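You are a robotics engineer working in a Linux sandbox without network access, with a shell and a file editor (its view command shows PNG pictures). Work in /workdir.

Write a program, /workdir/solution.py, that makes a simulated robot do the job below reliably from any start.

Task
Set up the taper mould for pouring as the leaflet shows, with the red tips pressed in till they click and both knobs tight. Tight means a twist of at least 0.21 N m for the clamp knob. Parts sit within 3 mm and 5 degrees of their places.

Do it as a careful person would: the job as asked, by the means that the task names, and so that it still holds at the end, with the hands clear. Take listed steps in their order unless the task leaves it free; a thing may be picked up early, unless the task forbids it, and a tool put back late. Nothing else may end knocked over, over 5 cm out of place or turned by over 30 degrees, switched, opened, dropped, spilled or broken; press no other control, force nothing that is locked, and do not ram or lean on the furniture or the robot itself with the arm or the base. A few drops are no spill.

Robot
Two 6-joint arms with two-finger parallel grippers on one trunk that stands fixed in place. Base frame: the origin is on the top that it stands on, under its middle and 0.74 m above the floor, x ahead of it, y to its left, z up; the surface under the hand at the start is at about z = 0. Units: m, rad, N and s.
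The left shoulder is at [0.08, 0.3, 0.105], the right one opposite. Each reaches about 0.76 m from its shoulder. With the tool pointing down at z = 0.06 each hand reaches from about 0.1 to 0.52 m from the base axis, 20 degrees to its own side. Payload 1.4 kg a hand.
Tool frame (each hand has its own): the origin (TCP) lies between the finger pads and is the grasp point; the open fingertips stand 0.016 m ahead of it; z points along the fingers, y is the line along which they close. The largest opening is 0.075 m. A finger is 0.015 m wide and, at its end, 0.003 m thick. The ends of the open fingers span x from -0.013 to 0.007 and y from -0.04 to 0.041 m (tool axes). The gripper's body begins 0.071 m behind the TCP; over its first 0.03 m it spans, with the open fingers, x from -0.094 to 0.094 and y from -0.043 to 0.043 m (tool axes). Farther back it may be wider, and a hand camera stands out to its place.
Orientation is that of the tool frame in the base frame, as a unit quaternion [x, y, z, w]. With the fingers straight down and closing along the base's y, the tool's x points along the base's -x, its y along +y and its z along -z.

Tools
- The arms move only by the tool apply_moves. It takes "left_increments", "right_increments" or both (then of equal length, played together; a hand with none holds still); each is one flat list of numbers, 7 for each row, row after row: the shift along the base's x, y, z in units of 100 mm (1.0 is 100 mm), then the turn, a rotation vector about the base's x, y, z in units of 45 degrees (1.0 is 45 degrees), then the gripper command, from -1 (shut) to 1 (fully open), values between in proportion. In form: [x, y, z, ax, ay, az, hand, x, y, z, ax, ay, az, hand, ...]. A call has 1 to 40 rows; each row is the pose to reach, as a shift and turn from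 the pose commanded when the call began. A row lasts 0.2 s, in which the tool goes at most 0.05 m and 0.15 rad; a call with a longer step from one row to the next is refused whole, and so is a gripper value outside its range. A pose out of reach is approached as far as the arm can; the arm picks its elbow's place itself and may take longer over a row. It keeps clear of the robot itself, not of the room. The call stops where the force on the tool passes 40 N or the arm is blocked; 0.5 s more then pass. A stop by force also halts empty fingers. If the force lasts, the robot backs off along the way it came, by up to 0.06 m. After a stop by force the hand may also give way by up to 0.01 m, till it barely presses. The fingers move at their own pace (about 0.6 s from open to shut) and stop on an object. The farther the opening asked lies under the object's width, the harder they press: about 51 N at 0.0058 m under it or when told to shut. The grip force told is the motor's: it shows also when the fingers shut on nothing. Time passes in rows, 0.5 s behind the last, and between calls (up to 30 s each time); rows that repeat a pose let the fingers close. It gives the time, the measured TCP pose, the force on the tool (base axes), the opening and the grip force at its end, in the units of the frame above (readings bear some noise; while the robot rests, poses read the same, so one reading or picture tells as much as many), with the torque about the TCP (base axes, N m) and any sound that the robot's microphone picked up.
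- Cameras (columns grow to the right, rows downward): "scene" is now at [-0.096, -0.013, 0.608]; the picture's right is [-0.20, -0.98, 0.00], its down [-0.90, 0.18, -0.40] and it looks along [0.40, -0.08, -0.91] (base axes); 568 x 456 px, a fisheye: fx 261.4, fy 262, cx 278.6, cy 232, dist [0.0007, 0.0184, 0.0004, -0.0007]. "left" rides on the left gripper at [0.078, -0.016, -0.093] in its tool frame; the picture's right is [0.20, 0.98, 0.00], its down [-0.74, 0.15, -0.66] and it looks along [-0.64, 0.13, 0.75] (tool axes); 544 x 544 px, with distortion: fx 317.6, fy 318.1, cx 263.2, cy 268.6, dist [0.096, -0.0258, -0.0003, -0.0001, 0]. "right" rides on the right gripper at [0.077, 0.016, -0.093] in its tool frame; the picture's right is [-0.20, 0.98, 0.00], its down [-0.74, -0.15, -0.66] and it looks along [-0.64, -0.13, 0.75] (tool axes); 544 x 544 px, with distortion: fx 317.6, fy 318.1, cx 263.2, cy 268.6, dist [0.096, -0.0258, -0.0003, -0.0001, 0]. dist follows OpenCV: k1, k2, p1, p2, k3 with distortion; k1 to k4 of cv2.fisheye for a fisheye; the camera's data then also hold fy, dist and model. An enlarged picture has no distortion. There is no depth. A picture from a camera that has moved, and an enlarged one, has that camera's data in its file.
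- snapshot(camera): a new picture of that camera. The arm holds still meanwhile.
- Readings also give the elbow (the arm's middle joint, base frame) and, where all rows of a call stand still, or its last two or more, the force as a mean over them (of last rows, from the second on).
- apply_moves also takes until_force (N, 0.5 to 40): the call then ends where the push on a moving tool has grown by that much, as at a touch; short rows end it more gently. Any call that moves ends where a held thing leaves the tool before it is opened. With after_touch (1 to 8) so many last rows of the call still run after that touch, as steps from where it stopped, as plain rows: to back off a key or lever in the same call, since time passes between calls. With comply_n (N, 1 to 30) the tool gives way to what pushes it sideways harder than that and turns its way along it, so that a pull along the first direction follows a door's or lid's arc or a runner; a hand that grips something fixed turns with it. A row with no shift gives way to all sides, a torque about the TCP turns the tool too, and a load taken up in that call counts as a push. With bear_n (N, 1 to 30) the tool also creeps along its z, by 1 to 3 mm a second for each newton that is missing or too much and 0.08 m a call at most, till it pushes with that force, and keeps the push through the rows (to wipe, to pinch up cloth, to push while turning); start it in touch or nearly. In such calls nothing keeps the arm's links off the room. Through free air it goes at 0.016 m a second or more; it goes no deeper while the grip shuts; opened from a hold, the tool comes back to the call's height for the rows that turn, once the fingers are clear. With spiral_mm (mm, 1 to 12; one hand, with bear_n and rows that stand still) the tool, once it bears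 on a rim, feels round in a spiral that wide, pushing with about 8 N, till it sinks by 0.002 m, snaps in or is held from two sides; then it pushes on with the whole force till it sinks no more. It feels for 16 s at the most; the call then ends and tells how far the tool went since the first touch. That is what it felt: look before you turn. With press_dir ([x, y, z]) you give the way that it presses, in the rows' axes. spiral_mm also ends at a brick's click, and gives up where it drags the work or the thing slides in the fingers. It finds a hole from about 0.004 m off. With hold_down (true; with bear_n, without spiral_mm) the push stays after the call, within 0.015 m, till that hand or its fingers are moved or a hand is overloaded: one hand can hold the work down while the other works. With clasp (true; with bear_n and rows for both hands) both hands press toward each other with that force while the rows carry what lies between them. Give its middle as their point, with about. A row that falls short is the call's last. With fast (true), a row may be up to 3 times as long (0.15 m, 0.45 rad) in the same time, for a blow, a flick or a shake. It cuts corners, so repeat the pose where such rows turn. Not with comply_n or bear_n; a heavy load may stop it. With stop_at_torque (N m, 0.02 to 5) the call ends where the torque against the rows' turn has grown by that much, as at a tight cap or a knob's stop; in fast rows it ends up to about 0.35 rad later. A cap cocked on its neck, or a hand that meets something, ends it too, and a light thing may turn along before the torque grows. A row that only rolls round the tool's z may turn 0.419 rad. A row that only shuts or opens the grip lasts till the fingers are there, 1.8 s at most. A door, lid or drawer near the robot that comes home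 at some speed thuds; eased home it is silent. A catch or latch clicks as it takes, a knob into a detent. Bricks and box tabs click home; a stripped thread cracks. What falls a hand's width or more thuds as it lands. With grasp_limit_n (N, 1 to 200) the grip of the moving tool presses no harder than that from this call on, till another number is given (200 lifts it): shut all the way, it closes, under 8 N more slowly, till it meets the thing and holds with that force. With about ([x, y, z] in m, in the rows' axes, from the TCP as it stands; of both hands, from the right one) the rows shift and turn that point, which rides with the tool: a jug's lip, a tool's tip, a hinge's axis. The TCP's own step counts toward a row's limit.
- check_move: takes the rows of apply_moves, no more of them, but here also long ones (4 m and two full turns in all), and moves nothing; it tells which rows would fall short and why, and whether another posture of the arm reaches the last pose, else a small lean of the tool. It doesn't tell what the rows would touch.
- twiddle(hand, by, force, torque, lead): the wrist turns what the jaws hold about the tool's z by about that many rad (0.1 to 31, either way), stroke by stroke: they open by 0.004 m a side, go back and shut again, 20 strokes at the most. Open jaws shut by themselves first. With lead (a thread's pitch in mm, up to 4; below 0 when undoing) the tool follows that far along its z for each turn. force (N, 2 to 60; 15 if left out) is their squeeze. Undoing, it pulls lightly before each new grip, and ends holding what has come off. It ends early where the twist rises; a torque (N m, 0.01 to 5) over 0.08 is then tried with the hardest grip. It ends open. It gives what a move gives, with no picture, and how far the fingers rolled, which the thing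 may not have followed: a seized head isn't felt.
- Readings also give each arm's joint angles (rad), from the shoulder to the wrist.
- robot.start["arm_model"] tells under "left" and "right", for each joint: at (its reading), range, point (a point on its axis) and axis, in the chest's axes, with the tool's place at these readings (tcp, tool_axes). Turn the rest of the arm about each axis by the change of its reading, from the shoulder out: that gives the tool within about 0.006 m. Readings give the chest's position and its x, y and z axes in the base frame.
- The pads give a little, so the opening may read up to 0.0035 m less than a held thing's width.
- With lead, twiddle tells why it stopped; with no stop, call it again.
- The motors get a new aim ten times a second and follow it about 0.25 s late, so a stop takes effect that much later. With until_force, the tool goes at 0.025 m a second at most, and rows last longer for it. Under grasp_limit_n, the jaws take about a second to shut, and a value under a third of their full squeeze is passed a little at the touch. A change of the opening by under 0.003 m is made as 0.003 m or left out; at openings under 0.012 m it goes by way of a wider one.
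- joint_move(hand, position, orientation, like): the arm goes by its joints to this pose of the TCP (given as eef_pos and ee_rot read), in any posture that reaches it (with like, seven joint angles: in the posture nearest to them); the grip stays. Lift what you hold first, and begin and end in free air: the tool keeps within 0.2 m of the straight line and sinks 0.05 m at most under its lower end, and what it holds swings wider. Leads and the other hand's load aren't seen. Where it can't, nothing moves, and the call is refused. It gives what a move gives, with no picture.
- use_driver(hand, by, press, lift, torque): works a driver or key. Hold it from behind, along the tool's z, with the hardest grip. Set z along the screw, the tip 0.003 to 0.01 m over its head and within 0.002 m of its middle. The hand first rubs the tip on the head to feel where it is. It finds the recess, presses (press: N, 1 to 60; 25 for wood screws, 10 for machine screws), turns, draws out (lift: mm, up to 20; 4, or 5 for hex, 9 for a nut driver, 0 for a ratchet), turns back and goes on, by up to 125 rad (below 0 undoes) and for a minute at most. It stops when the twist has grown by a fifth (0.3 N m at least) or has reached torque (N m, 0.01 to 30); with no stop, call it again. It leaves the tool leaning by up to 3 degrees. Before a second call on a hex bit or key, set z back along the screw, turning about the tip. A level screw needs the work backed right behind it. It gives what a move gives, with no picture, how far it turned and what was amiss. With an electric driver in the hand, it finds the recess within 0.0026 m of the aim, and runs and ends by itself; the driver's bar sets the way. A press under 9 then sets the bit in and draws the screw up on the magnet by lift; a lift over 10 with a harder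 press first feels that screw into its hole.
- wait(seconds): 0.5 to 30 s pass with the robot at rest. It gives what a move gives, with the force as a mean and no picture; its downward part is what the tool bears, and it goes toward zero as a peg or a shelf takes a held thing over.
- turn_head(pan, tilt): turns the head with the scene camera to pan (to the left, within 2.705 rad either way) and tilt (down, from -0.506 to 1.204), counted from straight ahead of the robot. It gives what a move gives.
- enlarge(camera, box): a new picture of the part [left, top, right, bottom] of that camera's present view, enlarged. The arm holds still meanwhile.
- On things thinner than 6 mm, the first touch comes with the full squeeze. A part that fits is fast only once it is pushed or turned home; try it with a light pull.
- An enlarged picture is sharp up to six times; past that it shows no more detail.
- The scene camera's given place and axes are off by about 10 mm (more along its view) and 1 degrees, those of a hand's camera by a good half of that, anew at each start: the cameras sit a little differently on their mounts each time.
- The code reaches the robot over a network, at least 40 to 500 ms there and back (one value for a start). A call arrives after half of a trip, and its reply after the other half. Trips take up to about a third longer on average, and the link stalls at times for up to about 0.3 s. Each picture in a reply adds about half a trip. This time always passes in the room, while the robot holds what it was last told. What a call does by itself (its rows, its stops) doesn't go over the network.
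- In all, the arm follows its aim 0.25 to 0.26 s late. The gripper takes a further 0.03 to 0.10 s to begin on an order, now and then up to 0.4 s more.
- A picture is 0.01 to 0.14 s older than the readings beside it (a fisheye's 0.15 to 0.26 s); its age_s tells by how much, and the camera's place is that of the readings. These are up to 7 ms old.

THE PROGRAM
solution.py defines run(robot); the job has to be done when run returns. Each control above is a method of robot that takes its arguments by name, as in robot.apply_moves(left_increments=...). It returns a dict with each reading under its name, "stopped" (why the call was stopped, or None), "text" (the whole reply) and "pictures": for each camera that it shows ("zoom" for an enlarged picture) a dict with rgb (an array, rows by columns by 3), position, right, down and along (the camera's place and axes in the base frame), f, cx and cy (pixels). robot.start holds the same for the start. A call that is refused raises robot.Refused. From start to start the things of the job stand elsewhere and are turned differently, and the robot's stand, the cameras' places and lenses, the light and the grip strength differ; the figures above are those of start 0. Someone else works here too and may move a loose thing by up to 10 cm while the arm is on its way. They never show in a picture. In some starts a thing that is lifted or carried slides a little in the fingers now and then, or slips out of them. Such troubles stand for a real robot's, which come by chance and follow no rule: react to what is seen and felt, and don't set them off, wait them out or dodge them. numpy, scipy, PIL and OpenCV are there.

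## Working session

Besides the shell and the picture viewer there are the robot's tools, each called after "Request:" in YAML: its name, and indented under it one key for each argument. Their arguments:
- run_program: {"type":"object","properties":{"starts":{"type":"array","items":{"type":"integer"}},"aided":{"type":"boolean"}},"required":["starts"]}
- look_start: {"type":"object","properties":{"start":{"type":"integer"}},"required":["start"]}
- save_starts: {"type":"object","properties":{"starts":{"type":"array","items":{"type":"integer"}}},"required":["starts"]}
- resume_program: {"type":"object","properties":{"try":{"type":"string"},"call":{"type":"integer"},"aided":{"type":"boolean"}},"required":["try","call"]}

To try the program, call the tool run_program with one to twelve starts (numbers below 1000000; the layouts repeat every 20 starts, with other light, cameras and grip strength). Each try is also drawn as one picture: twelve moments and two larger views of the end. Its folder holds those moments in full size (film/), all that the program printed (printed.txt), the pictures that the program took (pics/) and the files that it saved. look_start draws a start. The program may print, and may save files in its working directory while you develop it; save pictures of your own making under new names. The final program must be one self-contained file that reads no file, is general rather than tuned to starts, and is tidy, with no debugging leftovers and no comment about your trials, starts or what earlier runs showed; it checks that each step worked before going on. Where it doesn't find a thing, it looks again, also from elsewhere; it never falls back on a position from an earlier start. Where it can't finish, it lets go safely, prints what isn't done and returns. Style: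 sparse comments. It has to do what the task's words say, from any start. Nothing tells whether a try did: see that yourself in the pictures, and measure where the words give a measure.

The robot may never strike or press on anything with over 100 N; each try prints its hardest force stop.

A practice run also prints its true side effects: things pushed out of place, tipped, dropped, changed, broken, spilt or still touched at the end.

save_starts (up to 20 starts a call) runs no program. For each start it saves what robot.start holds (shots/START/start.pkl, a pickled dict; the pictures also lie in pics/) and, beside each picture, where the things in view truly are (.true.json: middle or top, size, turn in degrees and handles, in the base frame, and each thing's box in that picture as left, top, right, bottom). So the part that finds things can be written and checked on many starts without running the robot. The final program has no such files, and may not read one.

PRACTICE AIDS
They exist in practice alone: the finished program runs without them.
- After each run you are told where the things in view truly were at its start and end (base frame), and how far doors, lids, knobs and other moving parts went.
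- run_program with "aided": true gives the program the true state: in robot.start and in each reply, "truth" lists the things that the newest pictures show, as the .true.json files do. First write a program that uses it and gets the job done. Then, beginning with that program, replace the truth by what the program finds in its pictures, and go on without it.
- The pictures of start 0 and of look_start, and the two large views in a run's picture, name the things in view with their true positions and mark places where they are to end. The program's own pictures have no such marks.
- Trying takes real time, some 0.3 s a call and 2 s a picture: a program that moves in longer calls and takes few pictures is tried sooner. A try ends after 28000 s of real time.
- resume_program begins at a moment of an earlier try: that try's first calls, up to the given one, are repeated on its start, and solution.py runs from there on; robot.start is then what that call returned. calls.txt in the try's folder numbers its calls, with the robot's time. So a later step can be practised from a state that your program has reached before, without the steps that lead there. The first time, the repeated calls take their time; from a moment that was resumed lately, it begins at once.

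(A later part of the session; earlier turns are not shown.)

```bash
cd /workdir && wc -l src/* && cat src/1_geo* src/2_parts*
```

```text
  210 src/1_geo.py
  223 src/2_parts.py
  260 src/3_vision.py
  166 src/4_arm.py
  244 src/5_room.py
  205 src/6_find.py
  492 src/7_job.py
 1800 total
"""Sets up the taper mould: tips, brace, tubes, trough, knobs, bridge and pins, in the leaflet's order.

Edge models of the parts are fitted to the pictures. One Kalman filter holds the poses of the parts
together with the errors of the arms and cameras, so every look also calibrates the robot.
"""
import itertools
import math

import cv2
import numpy as np
from scipy import linalg, ndimage
from scipy.spatial.transform import Rotation

# ---------------------------------------------------------------- geometry

MM, DEG = 0.001, math.pi / 180
UP = np.array([0.0, 0.0, 1.0])


def length(v):
    return np.linalg.norm(v, axis=-1)


def unit(v):
    return np.asarray(v, float) / np.maximum(length(v), 1e-12)[..., None]


def wrap(a, period=2 * math.pi):
    return (a + period / 2) % period - period / 2


def ramp(x, low, high):
    return np.clip((x - low) / (high - low), 0, 1)


def rot(v):
    return cv2.Rodrigues(np.asarray(v, float))[0]


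def rotvec(R):
    return Rotation.from_matrix(R).as_rotvec()


def spin(axis, a):
    """Turns by the angles a about a coordinate axis."""
    R, i, j = np.zeros(np.shape(a) + (3, 3)), (axis + 1) % 3, (axis + 2) % 3
    R[..., axis, axis] = 1
    R[..., i, i] = R[..., j, j] = np.cos(a)
    R[..., j, i] = np.sin(a)
    R[..., i, j] = -R[..., j, i]
    return R


def pose(p=(0, 0, 0), R=np.eye(3)):
    T = np.zeros(np.shape(p)[:-1] + (4, 4))
    T[..., :3, :3], T[..., :3, 3], T[..., 3, 3] = R, p, 1
    return T


def flat(x, y, z=0.0, yaw=0.0):
    return pose((x, y, z), spin(2, yaw))


def inv(T):
    return pose(-T[:3, :3].T @ T[:3, 3], T[:3, :3].T)


def at(T, p):
    return np.asarray(p, float) @ T[:3, :3].T + T[:3, 3]


def step(x):
    return pose(x[:3], rot(x[3:6]))


def unstep(T):
    return np.r_[T[:3, 3], rotvec(T[:3, :3])]


def adjoint(T):
    R = T[:3, :3]
    return np.block([[R, np.cross(T[:3, 3], R.T).T], [0 * R, R]])


def shifted(T, d):
    return pose(T[:3, 3] + d, T[:3, :3])


def turned(T, v, about):
    R = rot(v)
    return pose(about + R @ (T[:3, 3] - about), R @ T[:3, :3])


def backed(T, d):
    return shifted(T, -d * T[:3, 2])


def apart(A, B):
    """Distance and angle between two poses."""
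    return length(A[:3, 3] - B[:3, 3]), length(rotvec(A[:3, :3] @ B[:3, :3].T))


def yaw_of(T):
    return math.atan2(T[1, 0], T[0, 0])


def tilt_of(T):
    return math.acos(np.clip(T[2, 2], -1, 1))


def aim(p, heading, lean):
    """Tool pose at p with level jaws; the fingers lean from straight down toward heading."""
    return pose(p, spin(2, heading) @ spin(1, math.pi - lean))


# ---------------------------------------------------------------- kinematics

SIDE = {"left": -1.0, "right": 1.0}
UPPER, FORE, CRANK, WRIST = 0.264, 0.25225, 0.2402, 0.074
TOOL = np.array([0.044, 0.0, 0.1663])
LOW = np.array([-2.583, -1.535, 0.035, -1.535, 0.035, -2.059])
HIGH = np.array([3.019, 2.059, 3.054, 1.535, 3.106, 2.059])
PARK = np.array([0.0, -0.7, 1.6, 0.3, 1.57, 0.0])
WIDEST = 0.075


def root(hand):
    return np.array([0.06, -0.3 * SIDE[hand], 0.105])


def chain(hand, q):
    """Tool pose, a point on each joint's axis and that axis, for one or many postures."""
    s, q = SIDE[hand], np.moveaxis(q, -1, 0)
    swing, pitch = spin(2, s * q[0]), q[1] + q[2] + q[3]
    out, across, up = swing[..., 0], swing[..., 1], swing[..., 2]
    points = [root(hand) + 0 * out, root(hand) + 0.02 * out]
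    for link, a in ((UPPER, q[1]), (FORE, q[1] + q[2] - CRANK), (WRIST, pitch)):
        points.append(points[-1] + link * (np.sin(a)[..., None] * out + np.cos(a)[..., None] * up))
    wrist = swing @ spin(1, pitch)
    R = wrist @ spin(0, s * (q[4] - math.pi / 2)) @ spin(2, s * q[5])
    axes = [s * up, across, across, across, s * wrist[..., 0], s * R[..., 2]]
    return pose(points[4] + R @ TOOL, R), np.stack(points + points[-1:], -2), np.stack(axes, -2)


def fk(hand, q):
    return chain(hand, q)[0]


def ik(hand, T, margin=0.0):
    """Joint angles for a tool pose, or None where it is out of reach."""
    s = SIDE[hand]
    w = T[:3, 3] - T[:3, :3] @ TOOL - root(hand)
    swing = math.atan2(w[1], w[0])
    M = spin(2, -swing) @ T[:3, :3]
    pitch = math.atan2(M[0, 2], M[2, 2]) % (2 * math.pi)
    u = math.hypot(w[0], w[1]) - 0.02 - WRIST * math.sin(pitch)
    v = w[2] - WRIST * math.cos(pitch)
    c = (u * u + v * v - UPPER ** 2 - FORE ** 2) / (2 * UPPER * FORE)
    if abs(c) > 1 or abs(M[1, 2]) > 1:
        return None
    bend = math.acos(c)
    rise = math.atan2(u, v) - math.atan2(FORE * math.sin(bend), UPPER + FORE * c)
    q = np.array([s * swing, rise, bend + CRANK, wrap(pitch - rise - bend - CRANK),
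                  math.pi / 2 - s * math.asin(M[1, 2]), s * math.atan2(M[1, 0], M[1, 1])])
    return q if (q > LOW + margin).all() and (q < HIGH - margin).all() and bend > 5 * margin else None


def torques(hand, q, force, point):
    """What a force at a point of the tool does to each joint."""
    T, points, axes = chain(hand, q)
    return np.cross(axes, at(T, point) - points) @ force


def own_weight(hand, q):
    T, points, axes = chain(hand, q)
    centres = np.array([points[1:3].mean(0), points[2:4].mean(0), points[4], at(T, (-0.04, 0, -0.09))])
    borne = np.array([[14, 10, 8, 7]] * 2 + [[0, 10, 8, 7], [0, 0, 8, 7]] + [[0, 0, 0, 7]] * 2)
    return -(np.cross(axes[:, None], centres - points[:, None])[..., 2] * borne).sum(1)


def hand_balls():
    """Balls that fill the hand: x, y, z, radius, margin wanted (mm), and the side of a finger's ball."""
    balls = [(x, y, -70, 24, 5, 0) for x in (-78, -44, -12) for y in (-22, 22)]
    balls += [(-44, 0, z, 32, 6, 0) for z in (-110, -145, -175)] + [(x, 0, -109, 9, 5, 0) for x in (5, 30, 55)]
    for z in (14.5, 10, 4, -3, -11, -20, -30, -42, -58):
        r = np.interp(z, (-58, -40, -20, 0, 16), (11, 12.5, 9, 4, 1.5))
        back, front = np.interp(z, (-46, -32, -17, 0, 14), (-88, -60, -33, -20, -8)), 8 - 0.08 * z
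        balls += [(x, side * r, z, r, 0.5 + 0.06 * (16 - z), side)
                  for x in np.linspace(back + r, front - r, 3 if z > -25 else 4) for side in (-1, 1)]
    return np.array(balls) * [MM, MM, MM, MM, MM, 1]


HAND = hand_balls()
# Balls that fill the links: the link, how far along it and across it (mm), and the radius.
LINKS = np.array([(1, 40, 0, 44), (1, 90, 0, 34), (1, 135, 0, 32), (1, 180, 0, 33), (1, 225, 0, 40), (2, 0, 0, 50),
                  (2, 20, 35, 50), (2, 65, 45, 50), (2, 115, 34, 36), (2, 160, 22, 33), (2, 205, 11, 35),
                  (3, 0, 0, 44), (3, 40, 0, 40)])
RADII = np.r_[HAND[:, 3], 19 * MM, 36 * MM, LINKS[:, 3] * MM]
FINGERS = np.flatnonzero(HAND[:, 5])
MARGINS = np.r_[HAND[:, 4], 5 * MM, 6 * MM, np.full(len(LINKS), 10 * MM)]


def arm_balls(hand, q, gap):
    """Centres of the balls of hand, camera, wrist motor and links."""
    T, points, axes = chain(hand, q)
    local = np.vstack([HAND[:, :3] + HAND[:, 5:] * [0, gap / 2, 0], (0.085, 0.016 * SIDE[hand], -0.103)])
    motor = points[..., 4:5, :] - 0.05 * SIDE[hand] * axes[..., 4:5, :]
    along = unit(np.diff(points, axis=-2))[..., LINKS[:, 0], :]
    links = points[..., LINKS[:, 0], :] + MM * (LINKS[:, 1:2] * along + LINKS[:, 2:3] * np.cross(along, axes[..., 1:2, :]))
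    return np.concatenate([local @ np.swapaxes(T[..., :3, :3], -1, -2) + T[..., None, :3, 3], motor, links], -2)


# ---------------------------------------------------------------- the parts

# What marks the inner side of an edge, as weights on the relative change of red, green and blue.
CUES = np.array([(0, 0, 0), (0.58, 0.58, 0.58), (-0.58, -0.58, -0.58), (1, -0.8, -0.2), (-1, 0.2, 0.8),
                 (0.4, 0.6, -1)], np.float32)
ANY, LIGHT, DARK, RED, BLUE, GOLD = range(6)
FAR, NEAR = 1, -1
EDGE = np.dtype([("point", float, 3), ("along", float, 3), ("inward", float, 3), ("cue", int), ("weight", float),
                 ("side", int)])


def edge_points(points, along, inward, cue, weight, side=0):
    edges = np.zeros(len(points), EDGE)
    for name, value in zip(EDGE.names, (points * MM, along, inward, cue, weight, side)):
        edges[name] = value
    return edges


class Shape:
    """Edges and solids in a part's own frame, given in millimetres; z is up from its foot."""

    def __init__(self):
        self.edges, self.rods, self.solids = np.zeros(0, EDGE), [], []

    def add(self, *columns):
        self.edges = np.concatenate([self.edges, edge_points(*columns)])
        return self

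    def line(self, a, b, inward, cue, weight=1.0, side=0):
        a, b = np.array(a, float), np.array(b, float)
        n = round(1.8 * math.sqrt(length(b - a)))
        return self.add(a + (b - a) * ((np.arange(n) + 0.5) / n)[:, None], unit(b - a), inward, cue, weight, side)

    def frame(self, x, y, z, cue, weight=1.0, side=0):
        for s in (-1, 1):
            self.line((-x, s * y, z), (x, s * y, z), (0, -s, 0), cue, weight, side)
            self.line((s * x, -y, z), (s * x, y, z), (-s, 0, 0), cue, weight, side)
        return self

    def ring(self, x, z, r, cue, weight=1.0, side=0, lobes=0.0):
        n = 56 if lobes else 8 + round(1.6 * r)
        a = (np.arange(n) + 0.5) * 2 * math.pi / n
        out = np.stack([np.cos(a), np.sin(a), 0 * a], 1)
        P = (r + lobes * np.cos(8 * a))[:, None] * out + [x, 0, z]
        return self.add(P, unit(np.roll(P, -1, 0) - np.roll(P, 1, 0)), -out, cue, weight, side)

    def rod(self, x, z0, z1, r, cue, weight=1.0):
        """The two sides of an upright cylinder."""
        self.rods.append((x, np.linspace(z0, z1, 4 + round((z1 - z0) / 6))[1:-1], r, cue, weight))
        return self

    def box(self, x0, x1, y0, y1, z0, z1):
        low, high = np.array([x0, y0, z0]) * MM, np.array([x1, y1, z1]) * MM
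        self.solids.append(((low + high) / 2, (high - low) / 2, False))
        return self

    def drum(self, x, z0, z1, r, y=0.0):
        self.solids.append((np.array([x, y, (z0 + z1) / 2]) * MM, np.array([r, r, (z1 - z0) / 2]) * MM, True))
        return self

    def outline(self, eye):
        """The edges that face the eye."""
        facing = ((eye - self.edges["point"]) * self.edges["inward"]).sum(1)
        found = [self.edges[self.edges["side"] * facing >= 0]]
        for (x, zs, r, cue, weight), s in itertools.product(self.rods, (-1, 1)):
            d = eye[:2] / MM - [x, 0]
            a = math.atan2(d[1], d[0]) + s * math.acos(r / max(length(d), r))
            out = np.array([math.cos(a), math.sin(a), 0])
            found.append(edge_points(r * out + [x, 0, 0] + zs[:, None] * UP, UP, -out, cue, weight))
        return np.concatenate(found)

    def hides(self, P, eye, grow):
        """Which points have a solid, grown by that much, between them and the eye."""
        D = np.where(np.abs(eye - P) < 1e-9, 1e-9, eye - P)
        hidden = np.zeros(len(P), bool)
        for centre, half, drum in self.solids:
            a, b = (centre - half - grow - P) / D, (centre + half + grow - P) / D
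            enter, leave = np.maximum(np.minimum(a, b).max(1), 0), np.minimum(np.maximum(a, b).min(1), 1)
            if drum:
                o, d = (P - centre)[:, :2], D[:, :2]
                nearest = np.clip(-(o * d).sum(1) / (d * d).sum(1), enter, leave)
                leave = np.where(length(o + nearest[:, None] * d) < half[0] + grow, leave, -1)
            hidden |= enter < leave
        return hidden

    def distance(self, P):
        nearest = np.ones(len(P))
        for centre, half, drum in self.solids:
            d = np.abs(P - centre) - half
            if drum:
                d = np.stack([length((P - centre)[:, :2]) - half[0], d[:, 2]], 1)
            nearest = np.minimum(nearest, length(np.maximum(d, 0)) + np.minimum(d.max(1), 0))
        return nearest

    def bounds(self):
        return (np.min([centre - half for centre, half, _ in self.solids], 0),
                np.max([centre + half for centre, half, _ in self.solids], 0))

    def skin(self):
        """A few points on the solids' surfaces."""
        points = []
        for centre, half, drum in self.solids:
            steps = [np.linspace(-h, h, 2 + int(h / 0.012)) * (0.8 if drum and k < 2 else 1) for k, h in enumerate(half)]
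            points += [centre + p for p in itertools.product(*steps)]
        return np.array(points)


ROW, POSTS = (-80, -40, 0, 40, 80), (-148, 148)


def base_shape():
    s = Shape().box(-170, 170, -40, 40, 0, 12).frame(170, 40, 11.6, BLUE, 1, FAR).frame(170, 40, 0.4, BLUE, 0.6, NEAR)
    for x in POSTS:
        s.drum(x, 12, 66, 7).drum(x, 66, 132.5, 4).ring(x, 66, 7, LIGHT).rod(x, 14, 66, 7, ANY, 0.3)
        s.rod(x, 70, 122, 4, ANY, 0.3).rod(x, 123, 132, 4, LIGHT).ring(x, 132.5, 3, LIGHT, 1, FAR)
    for x in ROW:
        s.ring(x, 12, 16, DARK)
    return s


def tip_shape():
    s = Shape().drum(0, 0, 24, 15.1).rod(0, 1, 23, 15.1, RED).ring(0, 24, 13.1, ANY, 0.7, NEAR)
    return s.ring(0, 23.4, 15.1, RED, 1, FAR).ring(0, 0.4, 15, RED, 0.7, NEAR)


def brace_shape():
    s = Shape().box(-165, 165, -21.7, 21.7, 0, 9).frame(165, 21.7, 8.8, ANY, 1, FAR)
    s.frame(165, 21.7, 8.8, LIGHT, 0.4, NEAR).frame(165, 21.7, 0.2, ANY, 0.4, NEAR)
    for x in POSTS:
        s.ring(x, 9, 4.6, DARK)
    for x in ROW:
        s.ring(x, 9, 12.5, DARK, 0.7)
    return s


def tube_shape():
    s = Shape().drum(0, 0, 99.2, 12).ring(0, 99.15, 12, LIGHT, 1, FAR).ring(0, 100, 9.55, DARK)
    return s.rod(0, 2, 96, 12, ANY, 0.3).ring(0, 0.8, 11.9, ANY, 0.3, NEAR)


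def trough_shape():
    s = Shape().box(-165, 165, -26, 26, 6, 10).box(-96, 96, -16, 16, 0, 6)
    for k in (-1, 1):
        s.box(-108, 108, k * 24.5 - 1.5, k * 24.5 + 1.5, 10, 28).box(k * 106.5 - 1.5, k * 106.5 + 1.5, -26, 26, 10, 27)
        s.line((k * 165, -26, 10), (k * 165, 26, 10), (-k, 0, 0), LIGHT).ring(k * 148, 10, 4.3, DARK)
        s.line((-108, k * 26, 27.8), (108, k * 26, 27.8), (0, -k, 0), LIGHT)
        s.line((-105, k * 23, 28), (105, k * 23, 28), (0, k, 0), LIGHT, 0.3)
        for y in (-26, 26):
            s.line((k * 110, y, 9.8), (k * 165, y, 9.8), (0, -y / 26, 0), LIGHT)
            s.line((k * 108, y, 11), (k * 108, y, 27), (-k, 0, 0), ANY, 0.4)
    for x in ROW:
        s.ring(x, 10, 9, DARK)
    return s


def knob_shape():
    s = Shape().drum(0, 12, 25, 15.2).drum(0, 0, 12, 9).rod(0, 13, 24, 16.2, DARK, 0.4)
    return s.ring(0, 24.8, 15.3, DARK, 1, FAR, 0.85).ring(0, 12, 15.8, DARK, 0.6, NEAR, 0.85)


def bridge_shape():
    s = Shape().box(-114, 114, -8, 8, 0, 12).frame(114, 8, 12, GOLD, 1, FAR).frame(114, 8, 12, LIGHT, 1, NEAR)
    for x in ROW:
        s.ring(x, 12, 4.05, ANY, 0.7)
    return s


def pin_shape():
    s = Shape().drum(0, 134.6, 154, 7).drum(0, 0, 134.6, 1.4).rod(0, 135, 153, 7, LIGHT).rod(0, 0, 130, 1.4, ANY, 0.3)
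    return s.ring(0, 153.7, 6.8, LIGHT, 1, FAR).ring(0, 134.8, 6.9, LIGHT, 1, NEAR)


def robot_shape():
    s = Shape().drum(0, 0, 90, 55).drum(-15, 90, 330, 42).drum(-60, 330, 700, 75)
    for y in (-300, 300):
        s.box(22, 98, y - 102, y + 102, 0, 6).drum(60, 0, 140, 46, y)
    return s


class Kind:
    """A sort of part. Lengths come in mm.

    period: the turn after which it looks the same; stand: the height of its foot where it waits;
    holds: (x, z) of the places to grip it; draw: the lift that frees it; seats: (x, z) of its foot on its
    guide; ledge: the height over its seat at which it enters; play: how far it can shift there;
    squeeze and press: the grip and the push that it takes (N).
    """

    def __init__(self, name, shape, count=1, period=math.pi, stand=0, width=0, weight=0.0, holds=(), draw=12,
                 guide=None, seats=(), ledge=0, play=0.3, squeeze=45, press=12):
        self.name, self.shape, self.count, self.period, self.weight = name, shape, count, period, weight
        self.stand, self.width, self.draw, self.ledge = stand * MM, width * MM, draw * MM, ledge * MM
        self.holds, self.seats = ([np.array([x, 0, z]) * MM for x, z in pairs] for pairs in (holds, seats))
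        self.guide, self.long, self.play, self.squeeze, self.press = guide, period == math.pi, play, squeeze, press
        self.low, self.high = shape.bounds()
        self.skin = shape.skin()


BASE = Kind("base", base_shape(), stand=2.8)
RACK = Kind("tube rack", Shape().box(-122, 122, -24, 24, 0, 10))
BLOCK = Kind("pin block", Shape().box(-116, 116, -26, 26, 0, 52))
SHADOW = Kind("finished mould", Shape().box(-165, 165, -26, 26, 0, 120))
REST = Kind("brace rest", Shape().box(-121, -109, -32, 32, 0, 12).box(109, 121, -32, 32, 0, 12).box(-109, 109, -6, 6, 0, 4))
TIP = Kind("tip", tip_shape(), 5, 0, width=31, weight=0.15, holds=[(0, 23.5)],
           guide=BASE, seats=[(x, 5.2) for x in ROW], ledge=6.8, play=0.1, squeeze=28, press=33)
BRACE = Kind("brace", brace_shape(), stand=12, width=44, weight=0.7, holds=[(x, z) for z in (8, 14) for x in range(-90, 91, 30)],
             guide=BASE, seats=[(0, 67)], ledge=66)
TUBE = Kind("tube", tube_shape(), 5, 0, stand=10, width=24, weight=0.5, holds=[(0, 86), (0, 76)], draw=45,
            guide=BRACE, seats=[(x, -47.8) for x in ROW], ledge=56.8, squeeze=60, press=33)
TROUGH = Kind("trough", trough_shape(), width=52, weight=2.5, holds=[(x, 23) for x in range(-60, 61, 20)],
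              guide=BASE, seats=[(0, 113.2)], ledge=13.3)
KNOB = Kind("knob", knob_shape(), 2, math.pi / 4, width=31, weight=0.2, holds=[(0, 21)],
            guide=BASE, seats=[(x, 129.5) for x in POSTS], ledge=3, press=5)
BRIDGE = Kind("bridge", bridge_shape(), width=16, weight=0.4, holds=[(x, 14.5) for x in range(-90, 91, 30)],
              guide=TROUGH, seats=[(0, 22)], ledge=6, play=0.6, press=8)
PIN = Kind("pin", pin_shape(), 5, 0, stand=8, width=14, weight=0.1, holds=[(0, 147)], draw=52,
           guide=BRIDGE, seats=[(x, -122.6) for x in ROW], ledge=134.6, press=6)
ORDER = (TIP, BRACE, TUBE, TROUGH, KNOB, BRIDGE, PIN)
KINDS = (BASE, RACK, BLOCK, REST, SHADOW) + ORDER
# What waits in a holder, at what pitch, and how far it may lean there (degrees).
HOLDERS = {RACK: (TUBE, 0.048, 0.5), BLOCK: (PIN, 0.045, 1.5)}
```

```bash
cd /workdir && cat src/3_vision*
```

```text
# ---------------------------------------------------------------- fitting edge models to pictures

class View:
    """An enlarged picture and the camera that took it."""

    def __init__(self, picture, camera):
        self.rgb, self.camera = np.asarray(picture["rgb"]), camera
        self.nominal, self.c = picture["f"], np.array([picture["cx"], picture["cy"]])
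        self.size = np.array(self.rgb.shape[1::-1])
        self.soft = cv2.GaussianBlur(self.rgb.astype(np.float32), (0, 0), 0.8)
        small = cv2.pyrDown(self.soft)
        level = cv2.GaussianBlur(small, (0, 0), 2) + 14
        self.slopes = [cv2.Sobel(small, -1, 1 - k, k) / 4 / level for k in (0, 1)]

    @property
    def f(self):
        return self.nominal * (1 + self.camera.lens)

    def pixel(self, P):
        return self.c + self.f * P[..., :2] / np.maximum(P[..., 2:], 0.005)

    def inside(self, uv, border=3):
        return ((uv > border) & (uv < self.size - 1 - border)).all(-1)

    def sample(self, uv, image=None):
        uv = uv.astype(np.float32)
        return cv2.remap(self.soft if image is None else image, uv[..., 0], uv[..., 1], cv2.INTER_LINEAR,
                         borderMode=cv2.BORDER_REPLICATE)

    def project(self, M, x, edges):
        """Pixels and inward normals of edges, how they shift with x (pose and lens), and pixels per metre."""
        M = M @ step(x)
        P = at(M, edges["point"])
        depth = np.maximum(P[:, 2:], 0.005)
        p, scale = P[:, :2] / depth, self.f * (1 + x[6]) / depth
        along, inward = ((d[:, :2] - p * d[:, 2:]) for d in (edges[k] @ M[:3, :3].T for k in ("along", "inward")))
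        normal = unit(along[:, ::-1] * [1, -1])
        normal *= np.where((normal * inward).sum(1) < 0, -1, 1)[:, None]
        g = (np.c_[normal, -(normal * p).sum(1)] * scale) @ M[:3, :3]
        J = np.c_[g, np.cross(edges["point"], g), self.f * (normal * p).sum(1)]
        return self.c + scale * depth * p, normal, J, scale[:, 0]

    def nearest_edges(self, uv, normal, cue, reach):
        """Offset to the likeliest edge along each normal, and its strength."""
        s = np.arange(-2 * reach - 4, 2 * reach + 5) / 2
        line, side = uv[:, None] + s[None, :, None] * normal[:, None], normal[:, None, ::-1] * [1.2, -1.2]
        colour = (self.sample(line) + self.sample(line + side) + self.sample(line - side)) / 3
        level = ndimage.uniform_filter1d(colour, 21, axis=1, mode="nearest")[:, 4:-4] + 14
        slope, s = (colour[:, 6:-2] - colour[:, 2:-6]) / level, s[5:-5]
        e = np.where(cue[:, None] == ANY, length(slope), np.einsum("nsk,nk->ns", slope, CUES[cue]))
        mid = e[:, 1:-1]
        peak = (mid >= e[:, :-2]) & (mid > e[:, 2:]) & (mid > 0.03)
        n, k = np.arange(len(uv)), (peak * np.minimum(mid, 0.5) * np.exp(-(s / reach) ** 2)).argmax(1)
        a, b, c = e[n, k], e[n, k + 1], e[n, k + 2]
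        return s[k] + 0.25 * np.clip((c - a) / np.maximum(2 * b - a - c, 1e-9), -1, 1), b * peak[n, k]

    def responses(self, keys, blur):
        """For each cue and direction, the strongest such edge near each pixel of the halved picture."""
        maps, size = [], 2 * round(blur / 2) + 1
        for cue, k in zip(*np.divmod(keys, 12)):
            slope = self.slopes[0] * math.cos(k * math.pi / 6) + self.slopes[1] * math.sin(k * math.pi / 6)
            e = np.clip(length(slope) * 0.7 if cue == ANY else slope @ CUES[cue], 0.04, 0.3) - 0.04
            maps.append(np.pad(cv2.blur(cv2.dilate(e, np.ones((size, size))), (size, size)), 1))
        return np.array(maps) / 0.26

    def guesses(self, M, C, edges, rng):
        """A few likely values of x, from a cloud of tries that narrows round by round."""
        edges = edges[rng.permutation(len(edges))[:110]]
        _, normal, J, _ = self.project(M, np.zeros(7), edges)
        L = np.linalg.cholesky(C)
        spread = np.percentile(length(J @ L), 80)
        if spread < 2:
            return [np.zeros(7)]
        turn = np.rint(np.arctan2(normal[:, 1], normal[:, 0]) * 6 / math.pi).astype(int) % 12
        keys, which = np.unique(edges["cue"] * 12 + turn, return_inverse=True)
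        Z, blur = 1.3 * rng.normal(size=(2000, 7)), spread / 2
        shape = np.linalg.inv(np.linalg.cholesky((J @ L).T @ (J @ L) / len(J) + blur ** 2 * np.eye(7)))
        while True:
            X = Z @ L.T
            R = M[:3, :3] @ Rotation.from_rotvec(X[:, 3:6]).as_matrix()
            uv = self.pixel(edges["point"] @ R.transpose(0, 2, 1) + at(M, X[:, :3])[:, None])
            maps = self.responses(keys, max(blur, 2))
            u, v = (np.clip(uv[..., k] / 2 + 1.5, 0, maps.shape[2 - k] - 1).astype(int) for k in (0, 1))
            score = maps[which, v, u] @ edges["weight"] / edges["weight"].sum() - 0.003 * (Z * Z).sum(1)
            Z = Z[np.argsort(-score)[:80]]
            if blur < 2.5:
                break
            Z = np.vstack([Z, np.repeat(Z, 12, 0) + 0.7 * blur * rng.normal(size=(960, 7)) @ shape])
            blur /= 2
        found = [np.zeros(7)]
        for x in Z @ L.T:
            if len(found) < 4 and all(np.abs(J @ (x - other)).max() > 4 for other in found):
                found.append(x)
        return found

    def track(self, M, x, C, edges, reaches):
        """Refines x. Also gives the share of the edges found, and the fit as rows A with A x = z."""
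        prior = linalg.block_diag(np.linalg.inv(C), 1.0)
        for reach in reaches:
            uv, normal, J, scale = self.project(M, x, edges)
            blur = np.hypot(0.45, 0.13 * MM * scale)
            reach = round(reach * max(1, np.median(blur)))
            d, strength = self.nearest_edges(uv, normal, edges["cue"], reach)
            trust = edges["weight"] * np.minimum(strength / 0.2, 1) * self.inside(uv)
            J = np.c_[J, 0.7 * blur]
            d, y = d + J[:, :7] @ x, np.r_[x, 0]
            for _ in range(3):
                w = trust / (1 + ((d - J @ y) / (0.4 * reach)) ** 2) ** 2
                w = w / blur ** 2 / (1 + w.sum() / 40)
                y = np.linalg.solve(prior + J.T @ (J * w[:, None]), J.T @ (w * d))
            x = y[:7]
        hits = (np.abs(d - J @ y) < np.hypot(0.8, 0.4 * MM * scale)) & (strength > 0.06) & self.inside(uv)
        info, pull = J.T @ (J * w[:, None]), J.T @ (w * d)
        share = info[:7, 7] / (info[7, 7] + 1)
        values, vectors = np.linalg.eigh(info[:7, :7] - np.outer(share, info[7, :7]))
        roots = np.sqrt(np.maximum(values, 1e-6))
        return (x, np.average(hits, weights=edges["weight"]), roots[:, None] * vectors.T,
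                vectors.T @ (pull[:7] - share * pull[7]) / roots)


# ---------------------------------------------------------------- what is known, and how well

def doubt(*sd):
    """Doubt about a pose, as the root of its covariance, from three shifts (mm) and three turns (degrees)."""
    return np.diag(np.multiply(sd, np.repeat([MM, DEG], 3)))


def spread(shift, turn, lift=None, tilt=None):
    """The same for a thing that stands; lift and tilt default to shift and turn."""
    lift, tilt = shift if lift is None else lift, turn if tilt is None else tilt
    return doubt(shift, shift, lift, tilt, tilt, turn)


class Belief:
    """One Gaussian over the errors of all arms, cameras and parts."""

    def __init__(self):
        self.P, self.owners = np.zeros((0, 0)), []

    def add(self, owner, sd):
        n = len(self.P)
        self.P = linalg.block_diag(self.P, np.diag(np.square(sd)))
        self.owners.append(owner)
        return np.arange(n, len(self.P))

    def fade(self, slots, keep, C):
        self.P[slots] *= keep
        self.P[:, slots] *= keep
        self.P[np.ix_(slots, slots)] += C

    def surprise(self, H, miss, R):
        return miss @ np.linalg.solve(H @ self.P @ H.T + R, miss)

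    def update(self, measure, R):
        """Iterated Kalman step; measure() gives the Jacobian and the miss for the present state."""
        total = np.zeros(len(self.P))
        for _ in range(3):
            H, miss = measure()
            gain = np.linalg.solve(H @ self.P @ H.T + R, H @ self.P).T
            dx = gain @ (miss + H @ total) - total
            total += dx
            for owner in self.owners:
                owner.nudge(dx[owner.slots])
        P = self.P - gain @ (H @ self.P)
        self.P = (P + P.T) / 2


class Frame:
    """Something rigid whose pose T in its parent's frame is uncertain."""

    def __init__(self, belief, T, sd, parent=None):
        self.belief, self.T, self.parent = belief, T, parent
        self.slots = belief.add(self, sd)

    def world(self):
        return self.parent.world() @ self.T if self.parent else self.T

    def motion(self):
        """How the errors move it, as a twist in the base frame."""
        J = self.parent.motion() if self.parent else np.zeros((6, len(self.belief.P)))
        J[:, self.slots[:6]] += adjoint(self.world())
        return J

    def against(self, other):
        """How the errors move it against another frame, in its own axes."""
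        return adjoint(inv(self.world())) @ (self.motion() - (other.motion() if other else 0))

    def nudge(self, dx):
        self.T = self.T @ step(dx)

    def loosen(self, A):
        self.belief.fade(self.slots[:6], 1, A @ A.T)

    def attach(self, parent):
        T, F = self.world(), np.eye(len(self.belief.P))
        F[self.slots] = self.against(parent)
        self.belief.P = F @ self.belief.P @ F.T
        self.parent, self.T = parent, inv(parent.world()) @ T if parent else T

    def constrain(self, residual, sd):
        """Takes in that residual(T) is about zero."""
        def measure():
            H, miss = np.zeros((len(sd), len(self.belief.P))), -residual(self.T)
            H[:, self.slots] = np.transpose([residual(self.T @ step(1e-6 * e)) + miss for e in np.eye(6)]) / 1e-6
            return H, miss

        self.belief.update(measure, np.diag(np.square(sd)))


class Body(Frame):
    def __init__(self, belief, kind):
        super().__init__(belief, pose(), np.zeros(6))
        self.kind, self.known, self.seated = kind, False, False

    def put(self, T, A, parent=None):
        self.T, self.parent, self.known = T, parent, True
        self.belief.fade(self.slots, 0, A @ A.T)

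    def found(self):
        return self.known and (not isinstance(self.parent, Body) or self.parent.found())

    def middle(self):
        return at(self.world(), (self.kind.low + self.kind.high) / 2)

    def corners(self):
        return at(self.world(), list(itertools.product(*zip(self.kind.low, self.kind.high))))


def camera_pose(picture):
    u, _, vt = np.linalg.svd(np.array([picture[k] for k in ("right", "down", "along")], float).T)
    return pose(picture["position"], u @ vt)


class Camera(Frame):
    def __init__(self, belief, name, picture, arm=None):
        T = inv(arm.sent) @ camera_pose(picture) if arm else camera_pose(picture)
        super().__init__(belief, T, np.r_[np.diag(spread(5, 0.6, 9) if arm else spread(9, 1, 15)), 0.004], arm)
        self.name, self.lens, self.size = name, 0.0, np.array(np.shape(picture["rgb"])[1::-1])
        self.f, self.c, self.k = picture["f"], np.array([picture["cx"], picture["cy"]]), picture["dist"][:2]
        self.fisheye = picture.get("model") == "fisheye"

    def nudge(self, dx):
        super().nudge(dx)
        self.lens += dx[6]

    def pixel(self, points, T=None):
        """Where points lie in the plain, distorted picture."""
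        P = at(inv(self.world() if T is None else T), points)
        a = np.minimum(np.arctan2(length(P[..., :2]), P[..., 2]), 1.3 if self.fisheye else 0.95)
        r = a if self.fisheye else np.tan(a)
        return self.c + self.f * unit(P[..., :2]) * (r * (1 + self.k[0] * r ** 2 + self.k[1] * r ** 4))[..., None]

    def box(self, points, border):
        """The square of the plain picture that takes in the points."""
        uv = np.clip(self.pixel(points), 0, self.size)
        side = np.clip(np.ptp(uv, axis=0).max() + 2 * border, self.size[0] / (6 if self.fisheye else 3), self.size.min())
        corner = np.clip((uv.min(0) + uv.max(0) - side) / 2, 0, self.size - side)
        return [int(v) for v in (*corner, *(corner + side))]
```

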